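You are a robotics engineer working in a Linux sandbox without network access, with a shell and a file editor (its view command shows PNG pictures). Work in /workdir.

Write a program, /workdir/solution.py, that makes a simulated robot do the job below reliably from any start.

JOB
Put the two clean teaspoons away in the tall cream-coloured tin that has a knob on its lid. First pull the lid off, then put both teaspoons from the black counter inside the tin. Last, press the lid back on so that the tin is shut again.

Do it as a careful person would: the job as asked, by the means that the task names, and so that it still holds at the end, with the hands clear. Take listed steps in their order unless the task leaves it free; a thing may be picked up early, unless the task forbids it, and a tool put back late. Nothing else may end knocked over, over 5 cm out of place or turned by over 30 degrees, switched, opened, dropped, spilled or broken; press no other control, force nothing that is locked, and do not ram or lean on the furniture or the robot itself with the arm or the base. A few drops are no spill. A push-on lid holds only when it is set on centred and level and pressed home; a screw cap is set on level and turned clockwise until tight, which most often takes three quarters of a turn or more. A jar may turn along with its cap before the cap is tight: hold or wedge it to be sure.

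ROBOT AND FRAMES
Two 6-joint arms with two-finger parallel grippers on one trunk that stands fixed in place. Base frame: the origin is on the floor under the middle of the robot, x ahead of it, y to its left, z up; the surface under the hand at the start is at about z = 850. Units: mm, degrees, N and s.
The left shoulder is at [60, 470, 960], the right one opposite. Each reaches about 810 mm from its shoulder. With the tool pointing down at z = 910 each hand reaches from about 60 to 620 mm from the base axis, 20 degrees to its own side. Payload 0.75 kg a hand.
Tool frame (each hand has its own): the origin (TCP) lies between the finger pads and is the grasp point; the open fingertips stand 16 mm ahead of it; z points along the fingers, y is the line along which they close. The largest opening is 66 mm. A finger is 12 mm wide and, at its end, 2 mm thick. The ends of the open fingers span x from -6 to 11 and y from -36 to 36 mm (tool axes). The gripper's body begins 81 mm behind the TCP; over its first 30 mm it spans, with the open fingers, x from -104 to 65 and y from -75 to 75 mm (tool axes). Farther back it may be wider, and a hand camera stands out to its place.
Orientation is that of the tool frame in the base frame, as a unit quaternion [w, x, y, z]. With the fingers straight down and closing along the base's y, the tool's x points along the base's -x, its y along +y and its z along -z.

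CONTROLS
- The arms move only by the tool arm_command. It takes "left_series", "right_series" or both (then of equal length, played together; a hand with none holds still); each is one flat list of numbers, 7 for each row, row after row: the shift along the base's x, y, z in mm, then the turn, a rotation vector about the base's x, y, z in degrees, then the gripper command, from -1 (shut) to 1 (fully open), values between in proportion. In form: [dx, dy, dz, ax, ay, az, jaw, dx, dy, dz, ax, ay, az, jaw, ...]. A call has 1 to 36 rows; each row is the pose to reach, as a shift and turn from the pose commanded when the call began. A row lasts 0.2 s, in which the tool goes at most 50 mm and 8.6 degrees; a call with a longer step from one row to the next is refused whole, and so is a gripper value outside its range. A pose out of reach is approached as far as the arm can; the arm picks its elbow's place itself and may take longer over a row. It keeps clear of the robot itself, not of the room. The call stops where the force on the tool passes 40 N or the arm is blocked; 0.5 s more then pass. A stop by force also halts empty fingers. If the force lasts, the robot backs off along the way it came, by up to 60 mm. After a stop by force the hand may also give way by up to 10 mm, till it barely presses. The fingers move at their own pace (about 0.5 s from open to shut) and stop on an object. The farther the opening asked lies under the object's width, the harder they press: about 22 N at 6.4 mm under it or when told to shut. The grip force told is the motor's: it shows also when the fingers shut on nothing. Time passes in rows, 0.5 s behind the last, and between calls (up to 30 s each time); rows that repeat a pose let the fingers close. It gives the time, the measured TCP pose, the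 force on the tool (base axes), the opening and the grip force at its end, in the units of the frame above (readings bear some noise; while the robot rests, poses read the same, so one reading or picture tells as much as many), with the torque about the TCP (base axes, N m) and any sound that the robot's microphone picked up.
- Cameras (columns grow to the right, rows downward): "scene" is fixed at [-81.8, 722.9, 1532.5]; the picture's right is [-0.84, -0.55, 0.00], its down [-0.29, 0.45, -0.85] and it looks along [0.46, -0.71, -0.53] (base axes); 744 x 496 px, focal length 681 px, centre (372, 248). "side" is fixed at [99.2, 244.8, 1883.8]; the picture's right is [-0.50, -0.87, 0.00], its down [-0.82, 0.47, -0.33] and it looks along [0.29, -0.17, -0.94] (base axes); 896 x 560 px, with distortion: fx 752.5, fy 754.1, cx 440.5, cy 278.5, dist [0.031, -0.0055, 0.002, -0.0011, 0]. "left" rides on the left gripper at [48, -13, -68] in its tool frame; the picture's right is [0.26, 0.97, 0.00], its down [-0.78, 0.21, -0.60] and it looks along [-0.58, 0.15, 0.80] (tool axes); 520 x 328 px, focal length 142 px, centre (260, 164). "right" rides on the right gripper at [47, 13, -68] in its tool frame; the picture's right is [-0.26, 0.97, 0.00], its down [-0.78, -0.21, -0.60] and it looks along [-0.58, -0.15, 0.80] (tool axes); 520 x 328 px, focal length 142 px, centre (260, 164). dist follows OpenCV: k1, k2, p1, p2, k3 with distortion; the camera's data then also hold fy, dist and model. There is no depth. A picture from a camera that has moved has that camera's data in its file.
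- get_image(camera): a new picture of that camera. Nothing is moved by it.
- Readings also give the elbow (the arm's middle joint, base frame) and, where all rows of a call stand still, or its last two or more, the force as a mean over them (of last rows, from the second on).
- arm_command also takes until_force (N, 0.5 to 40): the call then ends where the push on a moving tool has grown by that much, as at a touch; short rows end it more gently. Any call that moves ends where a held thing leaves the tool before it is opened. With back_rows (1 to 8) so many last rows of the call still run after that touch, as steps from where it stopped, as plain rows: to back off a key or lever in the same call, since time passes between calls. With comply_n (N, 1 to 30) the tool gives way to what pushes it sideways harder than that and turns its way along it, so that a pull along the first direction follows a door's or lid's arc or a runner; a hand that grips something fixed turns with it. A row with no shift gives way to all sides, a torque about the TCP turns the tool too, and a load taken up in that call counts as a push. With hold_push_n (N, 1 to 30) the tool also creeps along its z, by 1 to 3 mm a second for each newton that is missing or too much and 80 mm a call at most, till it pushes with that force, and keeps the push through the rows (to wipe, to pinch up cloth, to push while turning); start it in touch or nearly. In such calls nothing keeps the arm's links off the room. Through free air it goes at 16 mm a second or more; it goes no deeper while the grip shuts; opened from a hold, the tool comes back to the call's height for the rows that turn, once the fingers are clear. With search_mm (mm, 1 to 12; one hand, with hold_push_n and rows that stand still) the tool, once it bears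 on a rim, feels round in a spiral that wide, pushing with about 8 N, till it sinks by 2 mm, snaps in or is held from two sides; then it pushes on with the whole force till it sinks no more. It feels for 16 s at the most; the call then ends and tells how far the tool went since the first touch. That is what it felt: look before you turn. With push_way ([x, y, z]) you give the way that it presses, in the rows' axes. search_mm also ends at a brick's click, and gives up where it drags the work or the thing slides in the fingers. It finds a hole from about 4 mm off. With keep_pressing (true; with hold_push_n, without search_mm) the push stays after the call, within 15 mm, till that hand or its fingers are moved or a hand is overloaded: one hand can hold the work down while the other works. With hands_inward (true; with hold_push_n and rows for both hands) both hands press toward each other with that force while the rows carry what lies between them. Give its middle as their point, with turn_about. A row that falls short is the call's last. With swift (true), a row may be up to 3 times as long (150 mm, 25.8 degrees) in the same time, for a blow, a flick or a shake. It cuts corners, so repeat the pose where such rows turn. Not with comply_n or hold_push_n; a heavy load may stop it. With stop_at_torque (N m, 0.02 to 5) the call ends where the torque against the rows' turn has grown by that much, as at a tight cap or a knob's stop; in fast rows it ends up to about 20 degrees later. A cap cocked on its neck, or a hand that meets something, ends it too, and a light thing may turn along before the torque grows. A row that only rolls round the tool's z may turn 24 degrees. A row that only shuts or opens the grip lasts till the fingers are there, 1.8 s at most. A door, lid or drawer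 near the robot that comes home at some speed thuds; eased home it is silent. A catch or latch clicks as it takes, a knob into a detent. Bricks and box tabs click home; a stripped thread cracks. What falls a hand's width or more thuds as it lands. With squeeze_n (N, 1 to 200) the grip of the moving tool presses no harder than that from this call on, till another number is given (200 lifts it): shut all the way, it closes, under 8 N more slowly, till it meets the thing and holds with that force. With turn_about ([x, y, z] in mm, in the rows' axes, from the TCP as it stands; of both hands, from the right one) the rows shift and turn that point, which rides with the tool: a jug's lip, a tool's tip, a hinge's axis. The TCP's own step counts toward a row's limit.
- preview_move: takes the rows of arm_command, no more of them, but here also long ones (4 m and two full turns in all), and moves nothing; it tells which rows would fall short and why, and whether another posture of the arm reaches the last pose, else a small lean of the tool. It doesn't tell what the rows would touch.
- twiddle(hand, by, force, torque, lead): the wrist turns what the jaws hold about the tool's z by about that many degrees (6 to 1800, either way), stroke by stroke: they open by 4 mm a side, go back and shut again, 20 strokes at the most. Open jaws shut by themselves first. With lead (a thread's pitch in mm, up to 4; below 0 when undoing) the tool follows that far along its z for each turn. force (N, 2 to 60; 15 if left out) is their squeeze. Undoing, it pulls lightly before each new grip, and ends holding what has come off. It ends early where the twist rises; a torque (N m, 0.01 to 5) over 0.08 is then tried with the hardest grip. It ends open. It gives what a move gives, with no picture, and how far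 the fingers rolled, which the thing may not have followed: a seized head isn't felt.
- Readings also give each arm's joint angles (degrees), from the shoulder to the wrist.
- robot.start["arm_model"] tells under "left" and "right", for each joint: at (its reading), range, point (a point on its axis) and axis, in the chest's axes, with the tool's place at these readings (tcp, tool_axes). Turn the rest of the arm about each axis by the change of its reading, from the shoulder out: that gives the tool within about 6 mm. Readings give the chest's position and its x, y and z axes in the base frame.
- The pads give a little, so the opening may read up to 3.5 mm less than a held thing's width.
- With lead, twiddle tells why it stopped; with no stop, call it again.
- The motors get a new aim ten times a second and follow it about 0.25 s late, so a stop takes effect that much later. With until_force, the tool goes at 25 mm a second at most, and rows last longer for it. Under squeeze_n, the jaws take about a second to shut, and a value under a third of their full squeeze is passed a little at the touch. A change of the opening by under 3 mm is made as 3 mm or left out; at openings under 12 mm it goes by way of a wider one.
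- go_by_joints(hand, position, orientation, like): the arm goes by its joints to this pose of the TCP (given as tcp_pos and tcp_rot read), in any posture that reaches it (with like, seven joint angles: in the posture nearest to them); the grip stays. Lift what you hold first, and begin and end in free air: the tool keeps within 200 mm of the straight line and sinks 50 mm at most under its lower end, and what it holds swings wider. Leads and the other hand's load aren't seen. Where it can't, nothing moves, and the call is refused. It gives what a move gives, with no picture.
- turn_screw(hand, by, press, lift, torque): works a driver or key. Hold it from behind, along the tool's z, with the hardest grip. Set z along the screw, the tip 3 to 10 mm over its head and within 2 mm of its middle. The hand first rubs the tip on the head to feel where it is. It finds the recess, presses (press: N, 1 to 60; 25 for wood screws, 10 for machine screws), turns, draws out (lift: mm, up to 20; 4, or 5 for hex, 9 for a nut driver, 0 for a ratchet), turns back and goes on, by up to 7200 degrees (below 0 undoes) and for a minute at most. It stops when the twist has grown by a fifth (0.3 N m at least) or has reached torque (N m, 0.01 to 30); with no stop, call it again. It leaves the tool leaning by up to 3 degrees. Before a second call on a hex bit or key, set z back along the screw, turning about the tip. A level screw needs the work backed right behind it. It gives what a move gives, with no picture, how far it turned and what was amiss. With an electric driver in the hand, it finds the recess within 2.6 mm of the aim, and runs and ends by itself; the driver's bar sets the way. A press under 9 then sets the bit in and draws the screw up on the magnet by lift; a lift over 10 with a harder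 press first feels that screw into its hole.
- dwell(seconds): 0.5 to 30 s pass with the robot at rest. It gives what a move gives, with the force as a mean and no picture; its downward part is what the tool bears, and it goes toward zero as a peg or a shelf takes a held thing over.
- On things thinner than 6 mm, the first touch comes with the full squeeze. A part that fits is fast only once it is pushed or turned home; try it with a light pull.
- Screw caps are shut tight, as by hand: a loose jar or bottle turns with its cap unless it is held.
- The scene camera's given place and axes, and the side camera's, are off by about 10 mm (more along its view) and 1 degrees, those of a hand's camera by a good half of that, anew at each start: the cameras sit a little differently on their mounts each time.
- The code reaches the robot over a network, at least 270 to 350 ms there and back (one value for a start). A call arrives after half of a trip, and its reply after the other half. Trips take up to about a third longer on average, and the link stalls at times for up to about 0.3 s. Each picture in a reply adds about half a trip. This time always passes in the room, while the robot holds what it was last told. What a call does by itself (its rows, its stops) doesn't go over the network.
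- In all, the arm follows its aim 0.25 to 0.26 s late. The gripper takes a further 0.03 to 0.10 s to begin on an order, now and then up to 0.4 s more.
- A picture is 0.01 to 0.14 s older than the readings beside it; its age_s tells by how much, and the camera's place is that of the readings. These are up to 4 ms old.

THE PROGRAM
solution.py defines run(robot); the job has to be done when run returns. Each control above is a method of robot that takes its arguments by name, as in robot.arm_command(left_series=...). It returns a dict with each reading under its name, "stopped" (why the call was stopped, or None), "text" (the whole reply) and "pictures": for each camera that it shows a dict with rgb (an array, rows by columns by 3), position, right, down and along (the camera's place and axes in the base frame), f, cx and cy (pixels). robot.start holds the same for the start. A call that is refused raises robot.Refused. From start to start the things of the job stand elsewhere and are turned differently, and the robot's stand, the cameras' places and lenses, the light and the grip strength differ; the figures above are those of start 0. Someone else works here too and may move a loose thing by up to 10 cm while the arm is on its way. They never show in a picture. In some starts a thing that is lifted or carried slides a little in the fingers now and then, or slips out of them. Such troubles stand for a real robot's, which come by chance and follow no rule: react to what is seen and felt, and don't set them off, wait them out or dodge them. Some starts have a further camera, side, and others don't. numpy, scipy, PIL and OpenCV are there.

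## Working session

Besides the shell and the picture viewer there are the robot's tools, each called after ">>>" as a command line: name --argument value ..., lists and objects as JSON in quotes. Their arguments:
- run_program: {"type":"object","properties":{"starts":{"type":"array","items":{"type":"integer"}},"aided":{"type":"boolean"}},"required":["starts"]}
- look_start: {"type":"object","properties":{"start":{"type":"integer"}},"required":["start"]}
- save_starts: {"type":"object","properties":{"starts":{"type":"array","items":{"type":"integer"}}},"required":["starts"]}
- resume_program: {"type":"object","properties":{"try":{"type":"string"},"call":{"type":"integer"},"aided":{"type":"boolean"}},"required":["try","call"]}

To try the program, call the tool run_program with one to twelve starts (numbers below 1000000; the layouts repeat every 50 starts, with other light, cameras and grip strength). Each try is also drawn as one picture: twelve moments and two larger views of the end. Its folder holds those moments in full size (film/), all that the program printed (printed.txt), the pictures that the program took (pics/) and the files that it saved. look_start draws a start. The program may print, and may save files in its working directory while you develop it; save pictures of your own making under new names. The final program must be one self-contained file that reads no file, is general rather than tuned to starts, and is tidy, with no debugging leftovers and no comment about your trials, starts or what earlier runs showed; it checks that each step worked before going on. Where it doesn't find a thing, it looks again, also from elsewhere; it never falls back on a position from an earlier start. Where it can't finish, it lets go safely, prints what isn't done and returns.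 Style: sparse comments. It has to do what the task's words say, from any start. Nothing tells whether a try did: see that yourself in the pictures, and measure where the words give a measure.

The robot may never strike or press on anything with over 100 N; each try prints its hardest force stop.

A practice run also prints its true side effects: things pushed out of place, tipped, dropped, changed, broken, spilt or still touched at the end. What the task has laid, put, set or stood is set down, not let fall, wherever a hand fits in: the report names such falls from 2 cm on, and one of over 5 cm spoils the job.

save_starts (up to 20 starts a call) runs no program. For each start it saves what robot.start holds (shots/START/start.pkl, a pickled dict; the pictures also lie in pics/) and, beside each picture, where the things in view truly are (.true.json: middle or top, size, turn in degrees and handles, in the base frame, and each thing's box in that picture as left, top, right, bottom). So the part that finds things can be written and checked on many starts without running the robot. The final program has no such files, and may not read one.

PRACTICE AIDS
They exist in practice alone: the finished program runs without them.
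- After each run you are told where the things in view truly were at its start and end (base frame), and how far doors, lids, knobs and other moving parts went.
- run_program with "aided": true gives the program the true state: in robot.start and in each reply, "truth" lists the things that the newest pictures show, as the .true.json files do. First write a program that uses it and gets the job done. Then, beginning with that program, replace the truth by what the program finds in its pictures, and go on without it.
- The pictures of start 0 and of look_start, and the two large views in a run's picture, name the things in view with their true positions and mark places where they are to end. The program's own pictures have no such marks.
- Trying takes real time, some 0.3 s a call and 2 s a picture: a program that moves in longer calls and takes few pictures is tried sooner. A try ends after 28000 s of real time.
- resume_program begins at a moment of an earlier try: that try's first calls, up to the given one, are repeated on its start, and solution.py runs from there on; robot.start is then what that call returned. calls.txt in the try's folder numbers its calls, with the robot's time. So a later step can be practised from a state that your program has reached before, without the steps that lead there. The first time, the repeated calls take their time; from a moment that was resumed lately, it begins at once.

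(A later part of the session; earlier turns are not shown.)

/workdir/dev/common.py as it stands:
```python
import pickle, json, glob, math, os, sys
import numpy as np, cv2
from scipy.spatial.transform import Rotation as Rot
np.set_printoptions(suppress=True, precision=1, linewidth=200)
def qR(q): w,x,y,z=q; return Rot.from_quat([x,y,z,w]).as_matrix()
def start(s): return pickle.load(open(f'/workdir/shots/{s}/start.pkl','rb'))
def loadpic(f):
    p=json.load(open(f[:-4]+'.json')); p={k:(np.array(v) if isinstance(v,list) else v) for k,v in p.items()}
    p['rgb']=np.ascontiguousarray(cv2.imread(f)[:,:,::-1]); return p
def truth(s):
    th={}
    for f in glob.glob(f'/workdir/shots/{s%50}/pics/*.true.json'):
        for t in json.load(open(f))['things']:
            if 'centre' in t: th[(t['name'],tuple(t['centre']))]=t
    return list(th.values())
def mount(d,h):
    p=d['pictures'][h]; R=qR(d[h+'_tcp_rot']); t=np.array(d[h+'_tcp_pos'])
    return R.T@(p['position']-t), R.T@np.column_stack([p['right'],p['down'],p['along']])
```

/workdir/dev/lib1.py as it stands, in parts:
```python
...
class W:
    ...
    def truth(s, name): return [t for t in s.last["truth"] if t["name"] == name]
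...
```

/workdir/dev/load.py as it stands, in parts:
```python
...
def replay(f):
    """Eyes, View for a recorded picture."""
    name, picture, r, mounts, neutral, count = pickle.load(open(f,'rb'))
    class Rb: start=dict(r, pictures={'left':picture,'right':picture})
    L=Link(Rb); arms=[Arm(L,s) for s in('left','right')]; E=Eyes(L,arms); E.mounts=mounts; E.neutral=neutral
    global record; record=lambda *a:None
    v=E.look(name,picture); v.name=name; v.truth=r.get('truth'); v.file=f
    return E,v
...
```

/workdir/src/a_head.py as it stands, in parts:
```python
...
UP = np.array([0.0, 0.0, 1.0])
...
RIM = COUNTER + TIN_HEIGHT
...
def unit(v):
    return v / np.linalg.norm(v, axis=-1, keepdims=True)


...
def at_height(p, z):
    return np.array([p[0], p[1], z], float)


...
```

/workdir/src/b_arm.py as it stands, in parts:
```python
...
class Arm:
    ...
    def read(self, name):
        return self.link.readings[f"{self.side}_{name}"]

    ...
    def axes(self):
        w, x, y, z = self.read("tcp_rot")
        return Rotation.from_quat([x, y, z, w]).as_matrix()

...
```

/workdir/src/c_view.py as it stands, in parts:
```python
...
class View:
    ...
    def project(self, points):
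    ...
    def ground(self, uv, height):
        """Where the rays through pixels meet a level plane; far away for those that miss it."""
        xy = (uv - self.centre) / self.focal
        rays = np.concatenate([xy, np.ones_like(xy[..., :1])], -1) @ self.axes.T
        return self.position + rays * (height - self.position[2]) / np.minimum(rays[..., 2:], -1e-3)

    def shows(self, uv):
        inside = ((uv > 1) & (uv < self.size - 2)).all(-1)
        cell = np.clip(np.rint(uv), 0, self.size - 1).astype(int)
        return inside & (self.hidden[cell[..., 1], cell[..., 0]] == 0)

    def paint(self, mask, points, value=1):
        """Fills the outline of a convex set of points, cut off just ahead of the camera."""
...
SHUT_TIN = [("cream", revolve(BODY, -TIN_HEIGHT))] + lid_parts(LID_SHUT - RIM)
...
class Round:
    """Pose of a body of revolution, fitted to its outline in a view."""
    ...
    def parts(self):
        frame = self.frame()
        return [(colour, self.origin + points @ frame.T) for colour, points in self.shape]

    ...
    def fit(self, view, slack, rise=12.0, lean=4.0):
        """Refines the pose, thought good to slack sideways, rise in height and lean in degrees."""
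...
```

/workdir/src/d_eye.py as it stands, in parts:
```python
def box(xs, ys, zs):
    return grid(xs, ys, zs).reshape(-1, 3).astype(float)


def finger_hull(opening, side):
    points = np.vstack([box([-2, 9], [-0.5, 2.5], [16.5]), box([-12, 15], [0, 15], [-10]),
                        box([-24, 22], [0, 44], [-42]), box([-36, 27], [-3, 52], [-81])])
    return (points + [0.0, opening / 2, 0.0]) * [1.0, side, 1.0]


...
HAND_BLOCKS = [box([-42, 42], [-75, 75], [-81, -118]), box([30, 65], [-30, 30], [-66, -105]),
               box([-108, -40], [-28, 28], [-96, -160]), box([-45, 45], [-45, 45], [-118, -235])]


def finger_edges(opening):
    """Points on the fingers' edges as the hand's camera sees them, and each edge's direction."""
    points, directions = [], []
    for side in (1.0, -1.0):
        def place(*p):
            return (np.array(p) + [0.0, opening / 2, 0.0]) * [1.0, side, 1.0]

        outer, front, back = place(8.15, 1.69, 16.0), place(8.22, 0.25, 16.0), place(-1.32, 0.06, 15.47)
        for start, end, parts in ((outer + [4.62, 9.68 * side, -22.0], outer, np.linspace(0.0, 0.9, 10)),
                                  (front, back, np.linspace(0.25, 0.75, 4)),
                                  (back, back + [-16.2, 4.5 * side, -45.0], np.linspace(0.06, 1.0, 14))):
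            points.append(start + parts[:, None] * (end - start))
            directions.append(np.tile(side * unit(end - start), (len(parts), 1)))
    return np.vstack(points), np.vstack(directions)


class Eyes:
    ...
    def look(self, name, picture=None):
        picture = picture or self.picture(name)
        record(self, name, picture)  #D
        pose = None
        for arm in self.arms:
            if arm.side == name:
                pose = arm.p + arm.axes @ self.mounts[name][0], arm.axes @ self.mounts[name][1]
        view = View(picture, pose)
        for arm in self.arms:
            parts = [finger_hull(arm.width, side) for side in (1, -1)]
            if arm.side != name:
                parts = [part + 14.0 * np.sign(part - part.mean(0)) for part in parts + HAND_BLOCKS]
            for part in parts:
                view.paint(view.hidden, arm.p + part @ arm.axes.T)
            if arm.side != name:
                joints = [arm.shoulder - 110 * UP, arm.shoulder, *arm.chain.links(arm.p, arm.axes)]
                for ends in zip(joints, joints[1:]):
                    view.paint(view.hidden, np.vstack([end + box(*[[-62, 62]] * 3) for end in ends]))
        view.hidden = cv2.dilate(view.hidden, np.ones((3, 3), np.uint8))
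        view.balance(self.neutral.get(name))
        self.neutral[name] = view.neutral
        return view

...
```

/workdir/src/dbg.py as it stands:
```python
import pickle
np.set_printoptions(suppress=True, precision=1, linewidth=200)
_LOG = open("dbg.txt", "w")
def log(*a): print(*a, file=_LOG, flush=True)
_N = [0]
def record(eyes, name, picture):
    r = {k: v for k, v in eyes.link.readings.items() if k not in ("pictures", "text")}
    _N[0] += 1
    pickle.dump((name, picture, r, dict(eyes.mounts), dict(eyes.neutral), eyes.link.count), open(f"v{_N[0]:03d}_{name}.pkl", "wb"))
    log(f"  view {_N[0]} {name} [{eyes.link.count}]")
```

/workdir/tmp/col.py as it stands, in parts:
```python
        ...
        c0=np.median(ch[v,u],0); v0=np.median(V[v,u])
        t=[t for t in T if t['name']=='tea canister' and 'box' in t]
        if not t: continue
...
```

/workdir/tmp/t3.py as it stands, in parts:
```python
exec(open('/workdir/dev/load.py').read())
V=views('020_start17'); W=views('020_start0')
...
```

View /workdir/tmp/s.png

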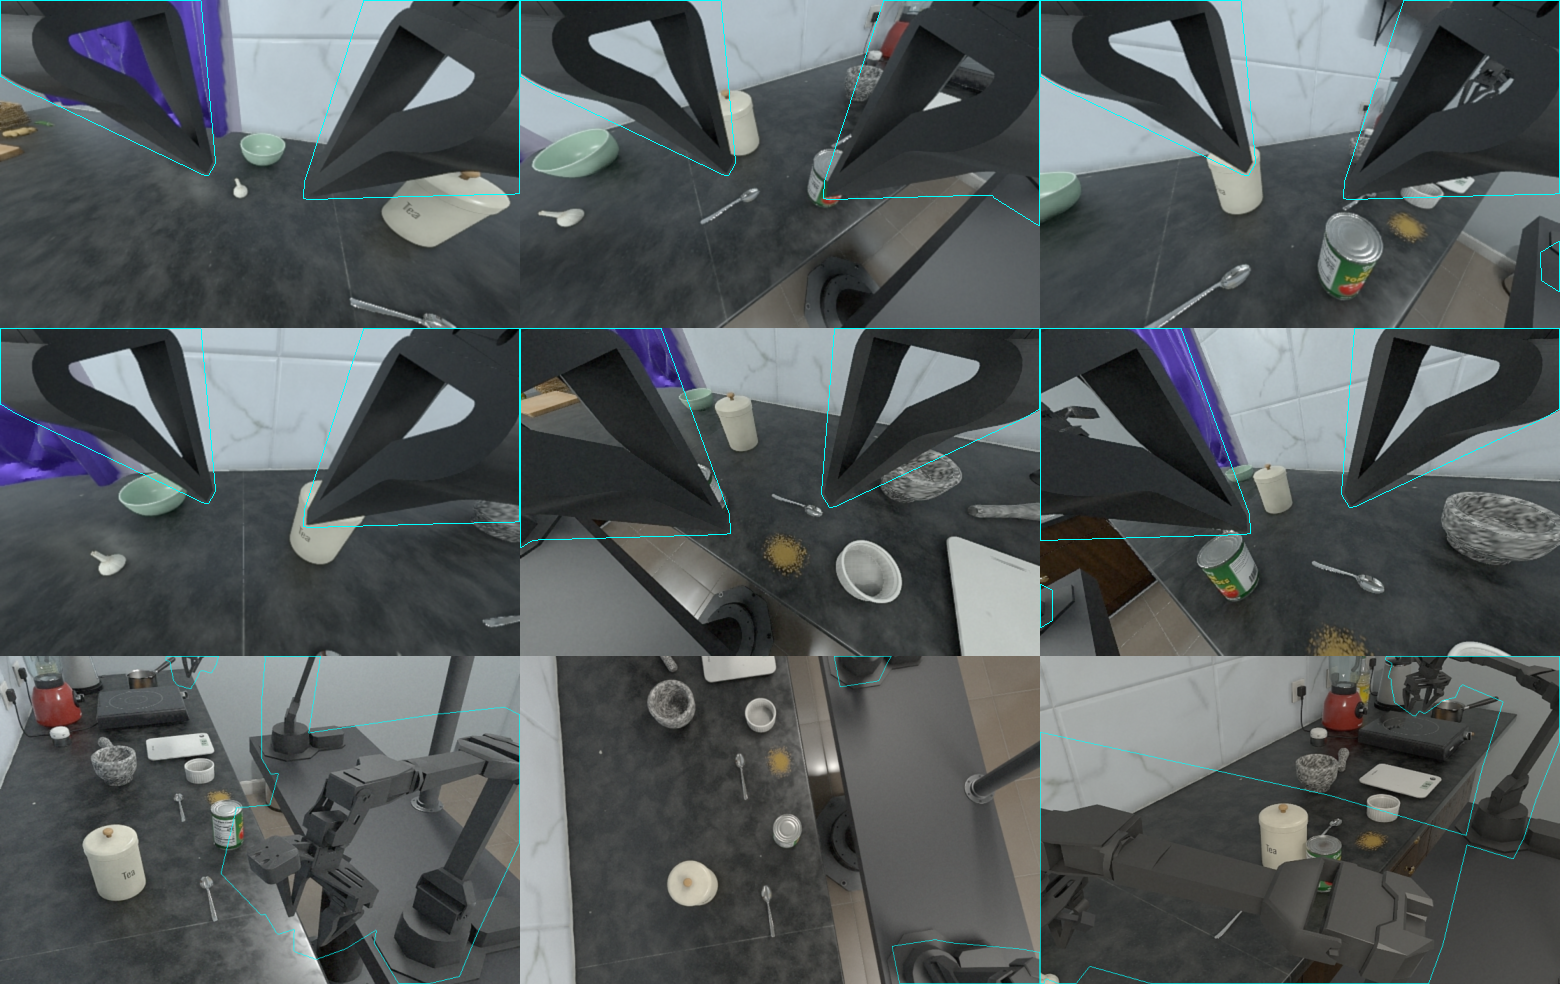

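```bash
cd /workdir; python3 - <<'EOF'
s=open('src/d_eye.py').read()
s=s.replace("box([-12, 15], [0, 15], [-10]),\n                        box([-24, 22], [0, 44], [-42]), box([-36, 27], [-3, 52], [-81])","box([-12, 15], [1.5, 15], [-10]),\n                        box([-23, 22], [4, 45], [-42]), box([-36, 27], [6, 52], [-81])")
s=s.replace("np.vstack([end + box(*[[-62, 62]] * 3) for end in ends])","np.vstack([end + 62 * BALL for end in ends])")
s=s.replace("def finger_edges(","BALL = unit(np.delete(box(*[[-1, 0, 1]] * 3), 13, axis=0))\n\n\ndef finger_edges(").replace("[-118, -235])]\n\n\nBALL","[-118, -235])]\nBALL")
open('src/d_eye.py','w').write(s)
s=open('src/c_view.py').read()
s=s.rstrip('\n')+'''

    def cover(self, view):
        """The share of the cream surface that the view shows, and how much of that is cream there."""
        mask = np.zeros_like(view.hidden)
        for colour, points in self.parts():
            view.paint(mask, points, int(colour == "cream"))
        seen = (mask > 0) & (view.hidden == 0)
        if not seen.any():
            return 0.0, 0.0
        whole = view.project(np.vstack([points for _, points in self.parts()]))
        return float(view.shows(whole).mean()), float(view.maps["cream"][seen].mean())

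    def fits(self, view):
        return self.match > 0.55 and self.support > 40 and self.cover(view)[1] > 0.45


def find_round(view, shape, height):
    """The best fit of a shape, standing with its origin at that height, to the view's cream patches."""
    mask = cv2.morphologyEx(((view.maps["cream"] > 0.4) & (view.hidden == 0)).astype(np.uint8), cv2.MORPH_OPEN,
                            np.ones((3, 3), np.uint8))
    _, _, stats, centres = cv2.connectedComponentsWithStats(mask)
    middle = height + shape[0][1][:, 2].min() / 2 + shape[0][1][:, 2].max() / 2
    best = None
    for area, centre in zip(stats[1:, cv2.CC_STAT_AREA], view.ground(centres[1:], middle)):
        area = area * (((centre - view.position) @ view.axes[:, 2]) / view.focal[0]) ** 2
        if 300 < centre[0] < 850 and abs(centre[1]) < 700 and 1500 < area < 60000:
            found = Round(shape, at_height(centre, height)).fit(view, 40.0)
            found = Round(shape, at_height(view.ground(view.project(found.origin), height), height)).fit(view, 15.0)
            if found.fits(view) and found.cover(view)[0] > 0.5 and abs(found.origin[2] - height) < 45:
                if best is None or found.match * found.support > best.match * best.support:
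                    best = found
    return best


'''
open('src/c_view.py','w').write(s)
EOF
cat > tmp/t4.py <<'EOF'
exec(open('/workdir/dev/load.py').read())
import time
for run in sorted(glob.glob('runs/020_*')):
    s=int(run.split('start')[1]); T=at_height([t for t in truth(s) if t['name']=='tea canister'][0]['centre'],RIM)
    print(run)
    for f in sorted(glob.glob(run+'/v*.pkl')):
        E,v=replay(f); t0=time.time(); r=find_round(v,SHUT_TIN,RIM); dt=time.time()-t0
        if r is None: continue
        R=Rotation.align_vectors([unit(T-v.position),UP],[unit(r.origin-v.position),r.axis],[5,1])[0].as_rotvec(degrees=True)
        a=[a for a in E.arms if a.side==v.name]
        print('  ',v.name,r.origin-T,f'range {np.linalg.norm(r.origin-v.position)-np.linalg.norm(T-v.position):.1f} m={r.match:.2f} n={r.support}',np.round(r.cover(v),2).tolist(),'rot',a[0].axes.T@R if a else R)
EOF
python3 tmp/t4.py
```

```text
runs/020_start0
   left [10.4 -0.3  6.9] range 1.2 m=0.95 n=92 [0.91, 0.98] rot [2.1 1.8 0.2]
   left [ 7. -4.  8.] range 1.7 m=0.96 n=103 [0.81, 0.97] rot [ 1.2  2.1 -1. ]
   right [ -1.1 -13.6  -6.7] range -5.3 m=1.00 n=129 [1.0, 0.97] rot [-3.  -1.8  0.3]
   right [  0.4 -10.2  -9.2] range -1.0 m=0.98 n=140 [0.96, 0.97] rot [-3.  -2.3  1.9]
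   scene [-8.8 12.  -5.8] range -9.7 m=0.92 n=71 [0.68, 0.95] rot [-0.1 -0.5 -0.2]
   side [ 1.3 -5.2 15.2] range -11.8 m=0.91 n=188 [1.0, 0.99] rot [0.  0.4 0.8]
runs/020_start17
   left [-14.5  -1.1  -6. ] range -9.7 m=1.00 n=59 [0.69, 0.98] rot [-2.5 -0.1  0.5]
   right [ -3.8 -12.6 -11. ] range -7.2 m=0.98 n=93 [1.0, 0.96] rot [-2.4 -1.1  0.2]
   right [ -6.6 -12.1 -11.9] range -8.7 m=0.96 n=82 [1.0, 0.95] rot [-2.3 -1.2  1.6]
   scene [-9.3 13.2 17.1] range -21.5 m=0.96 n=190 [1.0, 0.97] rot [ 0.2 -0.8 -0. ]
   side [-1.8  4.5  2.7] range -3.3 m=0.95 n=155 [1.0, 0.99] rot [-0.2 -0.2 -0.2]
runs/020_start25
   left [ -6.1  17.9 -10.6] range -12.3 m=0.99 n=97 [1.0, 0.96] rot [ 1.2 -1.6  0.4]
   left [-11.8  20.3 -12.3] range -17.0 m=0.95 n=64 [0.88, 0.97] rot [ 1.3 -1.8 -0.7]
   right [-8.6 -5.5  1.7] range -9.0 m=0.99 n=78 [0.77, 0.99] rot [ 0.9 -0.2 -1.2]
   scene [-10.6  -0.1  -3.3] range 5.5 m=0.95 n=149 [1.0, 0.97] rot [-0.1 -0.4 -1.3]
   side [-2.9  3.3  2.6] range -4.2 m=0.94 n=171 [1.0, 0.99] rot [-0.2 -0.3 -0.2]
runs/020_start33
   left [ 6.6 23.1 -5.5] range -8.7 m=0.98 n=91 [1.0, 0.96] rot [ 1.3 -0.8  1.9]
   left [ 0.9 18.8 -6.9] range -9.7 m=0.95 n=77 [1.0, 0.95] rot [ 1.4 -0.8  0.8]
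   scene [-6.4 11.9 -4. ] range -9.7 m=0.97 n=173 [1.0, 0.98] rot [-0.1 -1.7 -0.5]
   side [-0.  -2.2 -0.8] range 1.3 m=0.94 n=161 [1.0, 0.99] rot [-0.2  0.2  1.2]
runs/020_start41
   left [10.4  9.8  9.9] range -1.4 m=0.95 n=126 [1.0, 0.97] rot [0.2 1.9 3.2]
   left [4.3 2.4 8. ] range -2.1 m=0.96 n=128 [0.99, 0.97] rot [-0.5  2.1  2.9]
   right [ 15.3 -12.6   4.4] range -1.9 m=1.00 n=107 [1.0, 0.97] rot [-3.3  1.  -1.5]
   right [ 8.4 -8.2  5.4] range -3.2 m=1.00 n=77 [0.97, 0.96] rot [-2.6  1.1  0.2]
   right [ 18.8  -8.2 -13.2] range 1.2 m=1.00 n=95 [0.54, 0.99] rot [-3.1  1.3 -1. ]
   scene [ 13.4 -14.1   2.9] range 1.7 m=0.94 n=202 [1.0, 0.98] rot [ 0.6 -0.1 -3. ]
   side [-9.6 -1.1  3.3] range -2.7 m=0.99 n=146 [1.0, 0.97] rot [ 0.  -0.3 -1.3]
runs/020_start9
   left [-21.9  15.9 -34.2] range -6.5 m=0.94 n=126 [0.75, 0.99] rot [ 4.2 -1.4 -3.5]
   left [4. 4. 6.] range -1.0 m=0.99 n=83 [0.95, 0.99] rot [ 4.8 -1.2 -2. ]
   left [7.3 1.6 4.9] range 3.4 m=0.99 n=79 [0.66, 0.97] rot [ 4.1 -1.7 -4.5]
   right [  1.1 -23.9  -6.4] range -12.7 m=0.99 n=98 [1.0, 0.98] rot [ 0.4 -1.4 -2.5]
   right [ -4.2 -22.5  -9.1] range -14.4 m=0.98 n=93 [1.0, 0.97] rot [-0.  -1.6 -2.4]
   scene [-5.3  8.9 18.9] range -18.3 m=0.96 n=190 [1.0, 0.98] rot [0.4 0.3 1.2]
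   side [ 9.  -0.6 -7. ] range 7.0 m=0.99 n=168 [1.0, 0.99] rot [  0.3  -1.7 119.8]
```

```bash
cd /workdir; ls; ls src dev; cat build.sh; cat src/a_head.py src/dbg.py src/b_arm.py
```

```text
build.sh
dev
mont.py
pics
runs
shots
show.py
solution.py
src
start0
tmp
tools_summ.py
dev:
common.py
e1.py
e10.py
e11.py
e12.py
e13.py
e14.py
e15.py
e2.py
e3.py
e4.py
e5.py
e6.py
e7.py
e8.py
e9.py
fingfit.py
h.py
kin0.py
lib0.py
lib1.py
load.py
model1.py
model5.py

src:
a_head.py
b_arm.py
c_view.py
d_eye.py
dbg.py
#!/bin/bash
cd /workdir; cat src/a_head.py src/dbg.py $(ls src/[b-y]_*.py) "$@" > solution.py
"""Put both teaspoons into the cream tin: pull the lid, stow the spoons, press the lid home."""
import math

import cv2
import numpy as np
from scipy import ndimage
from scipy.spatial.transform import Rotation

UP = np.array([0.0, 0.0, 1.0])
COUNTER = 850.0
TIN_RADIUS, TIN_HEIGHT = 53.0, 135.0
RIM = COUNTER + TIN_HEIGHT
LID_RADIUS = 56.0
KNOB_RISE = 39.0  # middle of the knob over the lid's lower edge
LID_SHUT = RIM - 14.0  # height of that edge on the shut tin
SPOON_LENGTH = 140.0
FINGERTIP = np.array([3.5, 0.0, 16.0])
MAX_OPENING = 66.0


class Failure(Exception):
    pass


def unit(v):
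    return v / np.linalg.norm(v, axis=-1, keepdims=True)


def turn(vector):
    return Rotation.from_rotvec(vector, degrees=True).as_matrix()


def turn_vector(matrix):
    return Rotation.from_matrix(matrix).as_rotvec(degrees=True)


def heading(degrees):
    return np.array([math.cos(math.radians(degrees)), math.sin(math.radians(degrees)), 0.0])


def bearing(v):
    return math.degrees(math.atan2(v[1], v[0]))


def wrap(degrees):
    return (degrees + 180.0) % 360.0 - 180.0


def at_height(p, z):
    return np.array([p[0], p[1], z], float)


def flat_distance(a, b):
    return math.hypot(a[0] - b[0], a[1] - b[1])


def tool_axes(azimuth, tilt):
    """Fingers leaning by tilt from straight down toward azimuth, and closing level."""
    z = math.sin(math.radians(tilt)) * heading(azimuth) - math.cos(math.radians(tilt)) * UP
    y = heading(azimuth + 90.0)
    return np.column_stack([np.cross(y, z), y, z])


import pickle
np.set_printoptions(suppress=True, precision=1, linewidth=200)
_LOG = open("dbg.txt", "w")
def log(*a): print(*a, file=_LOG, flush=True)
_N = [0]
def record(eyes, name, picture):
    r = {k: v for k, v in eyes.link.readings.items() if k not in ("pictures", "text")}
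    _N[0] += 1
    pickle.dump((name, picture, r, dict(eyes.mounts), dict(eyes.neutral), eyes.link.count), open(f"v{_N[0]:03d}_{name}.pkl", "wb"))
    log(f"  view {_N[0]} {name} [{eyes.link.count}]")
class Chain:
    """Kinematics of one arm: shoulder yaw and pitch, elbow bend, and the wrist's roll, bend and roll."""

    LOWEST = np.array([-120.0, -60.0, 14.0, -165.0, 10.0, -168.0])
    HIGHEST = np.array([120.0, 77.0, 150.0, 165.0, 124.0, 168.0])

    def __init__(self, model, chest):
        points = np.array(model["point"]) + chest
        self.shoulder, elbow, wrist = points[1], points[3], points[5]
        self.upper = np.linalg.norm(elbow - self.shoulder)
        self.fore = np.linalg.norm(wrist - elbow)
        self.hand = np.linalg.norm(np.array(model["tcp"]) + chest - wrist)

    def forward(self, q):
        upper = Rotation.from_euler("ZY", q[..., :2], degrees=True).as_matrix()
        fore = upper @ turn(q[..., 2:3] * [0.0, 1.0, 0.0])
        axes = fore @ Rotation.from_euler("ZYZ", q[..., 3:], degrees=True).as_matrix()
        return self.shoulder + self.upper * upper[..., 2] + self.fore * fore[..., 2] + self.hand * axes[..., 2], axes

    def links(self, p, axes):
        """Elbow and wrist for tool poses; the elbow is NaN out of reach."""
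        wrist = p - self.hand * axes[..., 2]
        length = np.linalg.norm(wrist - self.shoulder, axis=-1, keepdims=True)
        line = (wrist - self.shoulder) / length
        along = (self.upper ** 2 - self.fore ** 2 + length ** 2) / (2 * length)
        with np.errstate(invalid="ignore"):
            rise = np.sqrt(self.upper ** 2 - along ** 2)
        return self.shoulder + along * line + rise * unit(UP - line[..., 2:] * line), wrist

    def inverse(self, p, axes):
        def between(a, b, about):
            return np.degrees(np.arctan2((np.cross(a, b) * about).sum(-1), (a * b).sum(-1)))

        elbow, wrist = self.links(p, axes)
        upper, fore, hand = elbow - self.shoulder, unit(wrist - elbow), axes[..., 2]
        side, bend = unit(np.cross(UP, wrist - self.shoulder)), unit(np.cross(fore, hand))
        return np.stack([between(heading(90.0), side, UP), between(UP, upper, side), between(upper, fore, side),
                         between(side, bend, fore), between(fore, hand, bend), between(bend, axes[..., 1], hand)], -1)

    def reaches(self, p, axes):
        q = self.inverse(p, axes)
        return ((q > self.LOWEST) & (q < self.HIGHEST)).all(-1)


class Link:
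    """The robot's controls together with its newest readings."""

    def __init__(self, robot):
        self.robot = robot
        self.readings = dict(robot.start)
        self.sounds = []
        self.count = 0  #D

    def call(self, control, **arguments):
        reply = getattr(self.robot, control)(**arguments)
        self.readings.update(reply)
        if reply.get("heard"):
            self.sounds.append(str(reply["heard"]))
        self.count += 1  #D
        if reply.get("heard") or reply.get("stopped"): log("  !!", reply.get("heard"), reply.get("stopped"))  #D
        return reply


class Arm:
    """Moves one hand, making up for how far its soft joints trail their command."""

    def __init__(self, link, side):
        self.link, self.side = link, side
        self.chain = Chain(link.readings["arm_model"][side], np.array(link.readings["chest position"], float))
        self.shoulder = self.chain.shoulder
        self.lag = np.array([[0.11, 2.2, 0.75, 0.2, 0.25, 0.1], [-0.11, 0.18, 0.1, -0.2, -0.1, -0.1]])
        self.opening = MAX_OPENING
        self.command = self.p, self.axes

    def read(self, name):
        return self.link.readings[f"{self.side}_{name}"]

    @property
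    def p(self):
        return np.array(self.read("tcp_pos"), float)

    @property
    def axes(self):
        w, x, y, z = self.read("tcp_rot")
        return Rotation.from_quat([x, y, z, w]).as_matrix()

    @property
    def q(self):
        return self.chain.inverse(self.p, self.axes)

    @property
    def width(self):
        return float(self.read("grip_width"))

    def azimuth(self, point):
        return bearing(point - self.shoulder)

    def sync(self):
        """Makes the commanded pose known, by commanding the present one in free air."""
        self.command = self.p, self.axes
        self.link.call("go_by_joints", hand=self.side, position=self.read("tcp_pos"),
                       orientation=self.read("tcp_rot"), like=self.read("joint angles"))
        self.report("sync", self.command[0])  #D

    def send(self, poses, **options):
        """Plays commanded poses; False where the robot stopped them."""
        rows, last = [], self.command
        for p, axes in poses:
            swing = turn_vector(axes @ last[1].T)
            count = math.ceil(max(np.linalg.norm(p - last[0]) / 48, np.linalg.norm(swing) / 8.2, 1))
            rows += [(last[0] + (p - last[0]) * k / count, turn(swing * k / count) @ last[1])
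                     for k in range(1, count + 1)]
            last = p, axes
        jaw = 2 * self.opening / MAX_OPENING - 1
        for first in range(0, len(rows), 36):
            part = rows[first:first + 36]
            series = [[*(p - self.command[0]), *turn_vector(axes @ self.command[1].T), jaw] for p, axes in part]
            reply = self.link.call("arm_command", **{f"{self.side}_series": np.ravel(series).tolist()}, **options)
            if reply["stopped"]:
                self.command = self.p, self.axes
                return False
            self.command = part[-1]
        return True

    def follow(self, path, free=True):
        """Runs through joint postures; in free air it learns the lag from where it ends."""
        reference = self.q
        lag = reference - self.chain.inverse(*self.command)
        way, poses = np.full(6, -1), []
        if not free or np.abs(lag - self.lag.mean(0)).max() > 2.5:
            lag = np.clip(lag, self.lag[1], self.lag[0])
        for q in path:
            moved = np.abs(q - reference) > 0.04
            way = np.where(moved, q > reference, way)
            lag = np.where(moved, np.where(q > reference, self.lag[1], self.lag[0]), lag)
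            reference = np.where(moved, q, reference)
            poses.append(self.chain.forward(q - lag))
        done = self.send(poses)
        if done and free:
            error = np.clip(self.q - path[-1], -0.8, 0.8)
            for joint in np.flatnonzero(way >= 0):
                self.lag[way[joint], joint] += 0.7 * error[joint]
            self.lag[0] = np.maximum(self.lag[0], self.lag[1])
        return done

    def line(self, p, axes, step, start=None):
        """Postures along a straight line, easing into its end."""
        p0, axes0 = start or (self.p, self.axes)
        swing = turn_vector(axes @ axes0.T)
        count = math.ceil(max(np.linalg.norm(p - p0) / step, np.linalg.norm(swing) / 6.0, 1))
        parts = np.append(np.arange(1, count), [count - 0.3, count]) / count
        return self.chain.inverse(p0 + parts[:, None] * (p - p0), turn(parts[:, None] * swing) @ axes0)

    def move(self, p, axes=None, step=20.0, free=True):
        path = self.line(p, self.axes if axes is None else axes, step)
        if np.isnan(path).any():
            raise Failure(f"the {self.side} hand cannot reach {np.round(p).tolist()}")
        done = self.follow(path, free)
        self.report("move", p)  #D
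        return done

    def settle(self, p, axes, tolerance=1.0, step=10.0, tries=4):
        for _ in range(tries):
            self.move(p, axes, step)
            if np.linalg.norm(self.p - p) < tolerance:
                return

    def grip(self, opening, **options):
        self.opening = opening
        self.send([self.command] * 2, **options)
        self.report("grip")  #D

    def report(self, tag, goal=None):  #D
        log(f"[{self.link.count}] {self.side[0]} {tag} t={self.link.readings['t']} p={self.p} err={None if goal is None else self.p - goal} tilt={math.degrees(math.acos(min(1, -self.axes[2, 2]))):.1f} F={self.read('wrist_force')} w={self.width} e={np.round(self.q - self.chain.inverse(*self.command), 2).tolist()}")  #D
```

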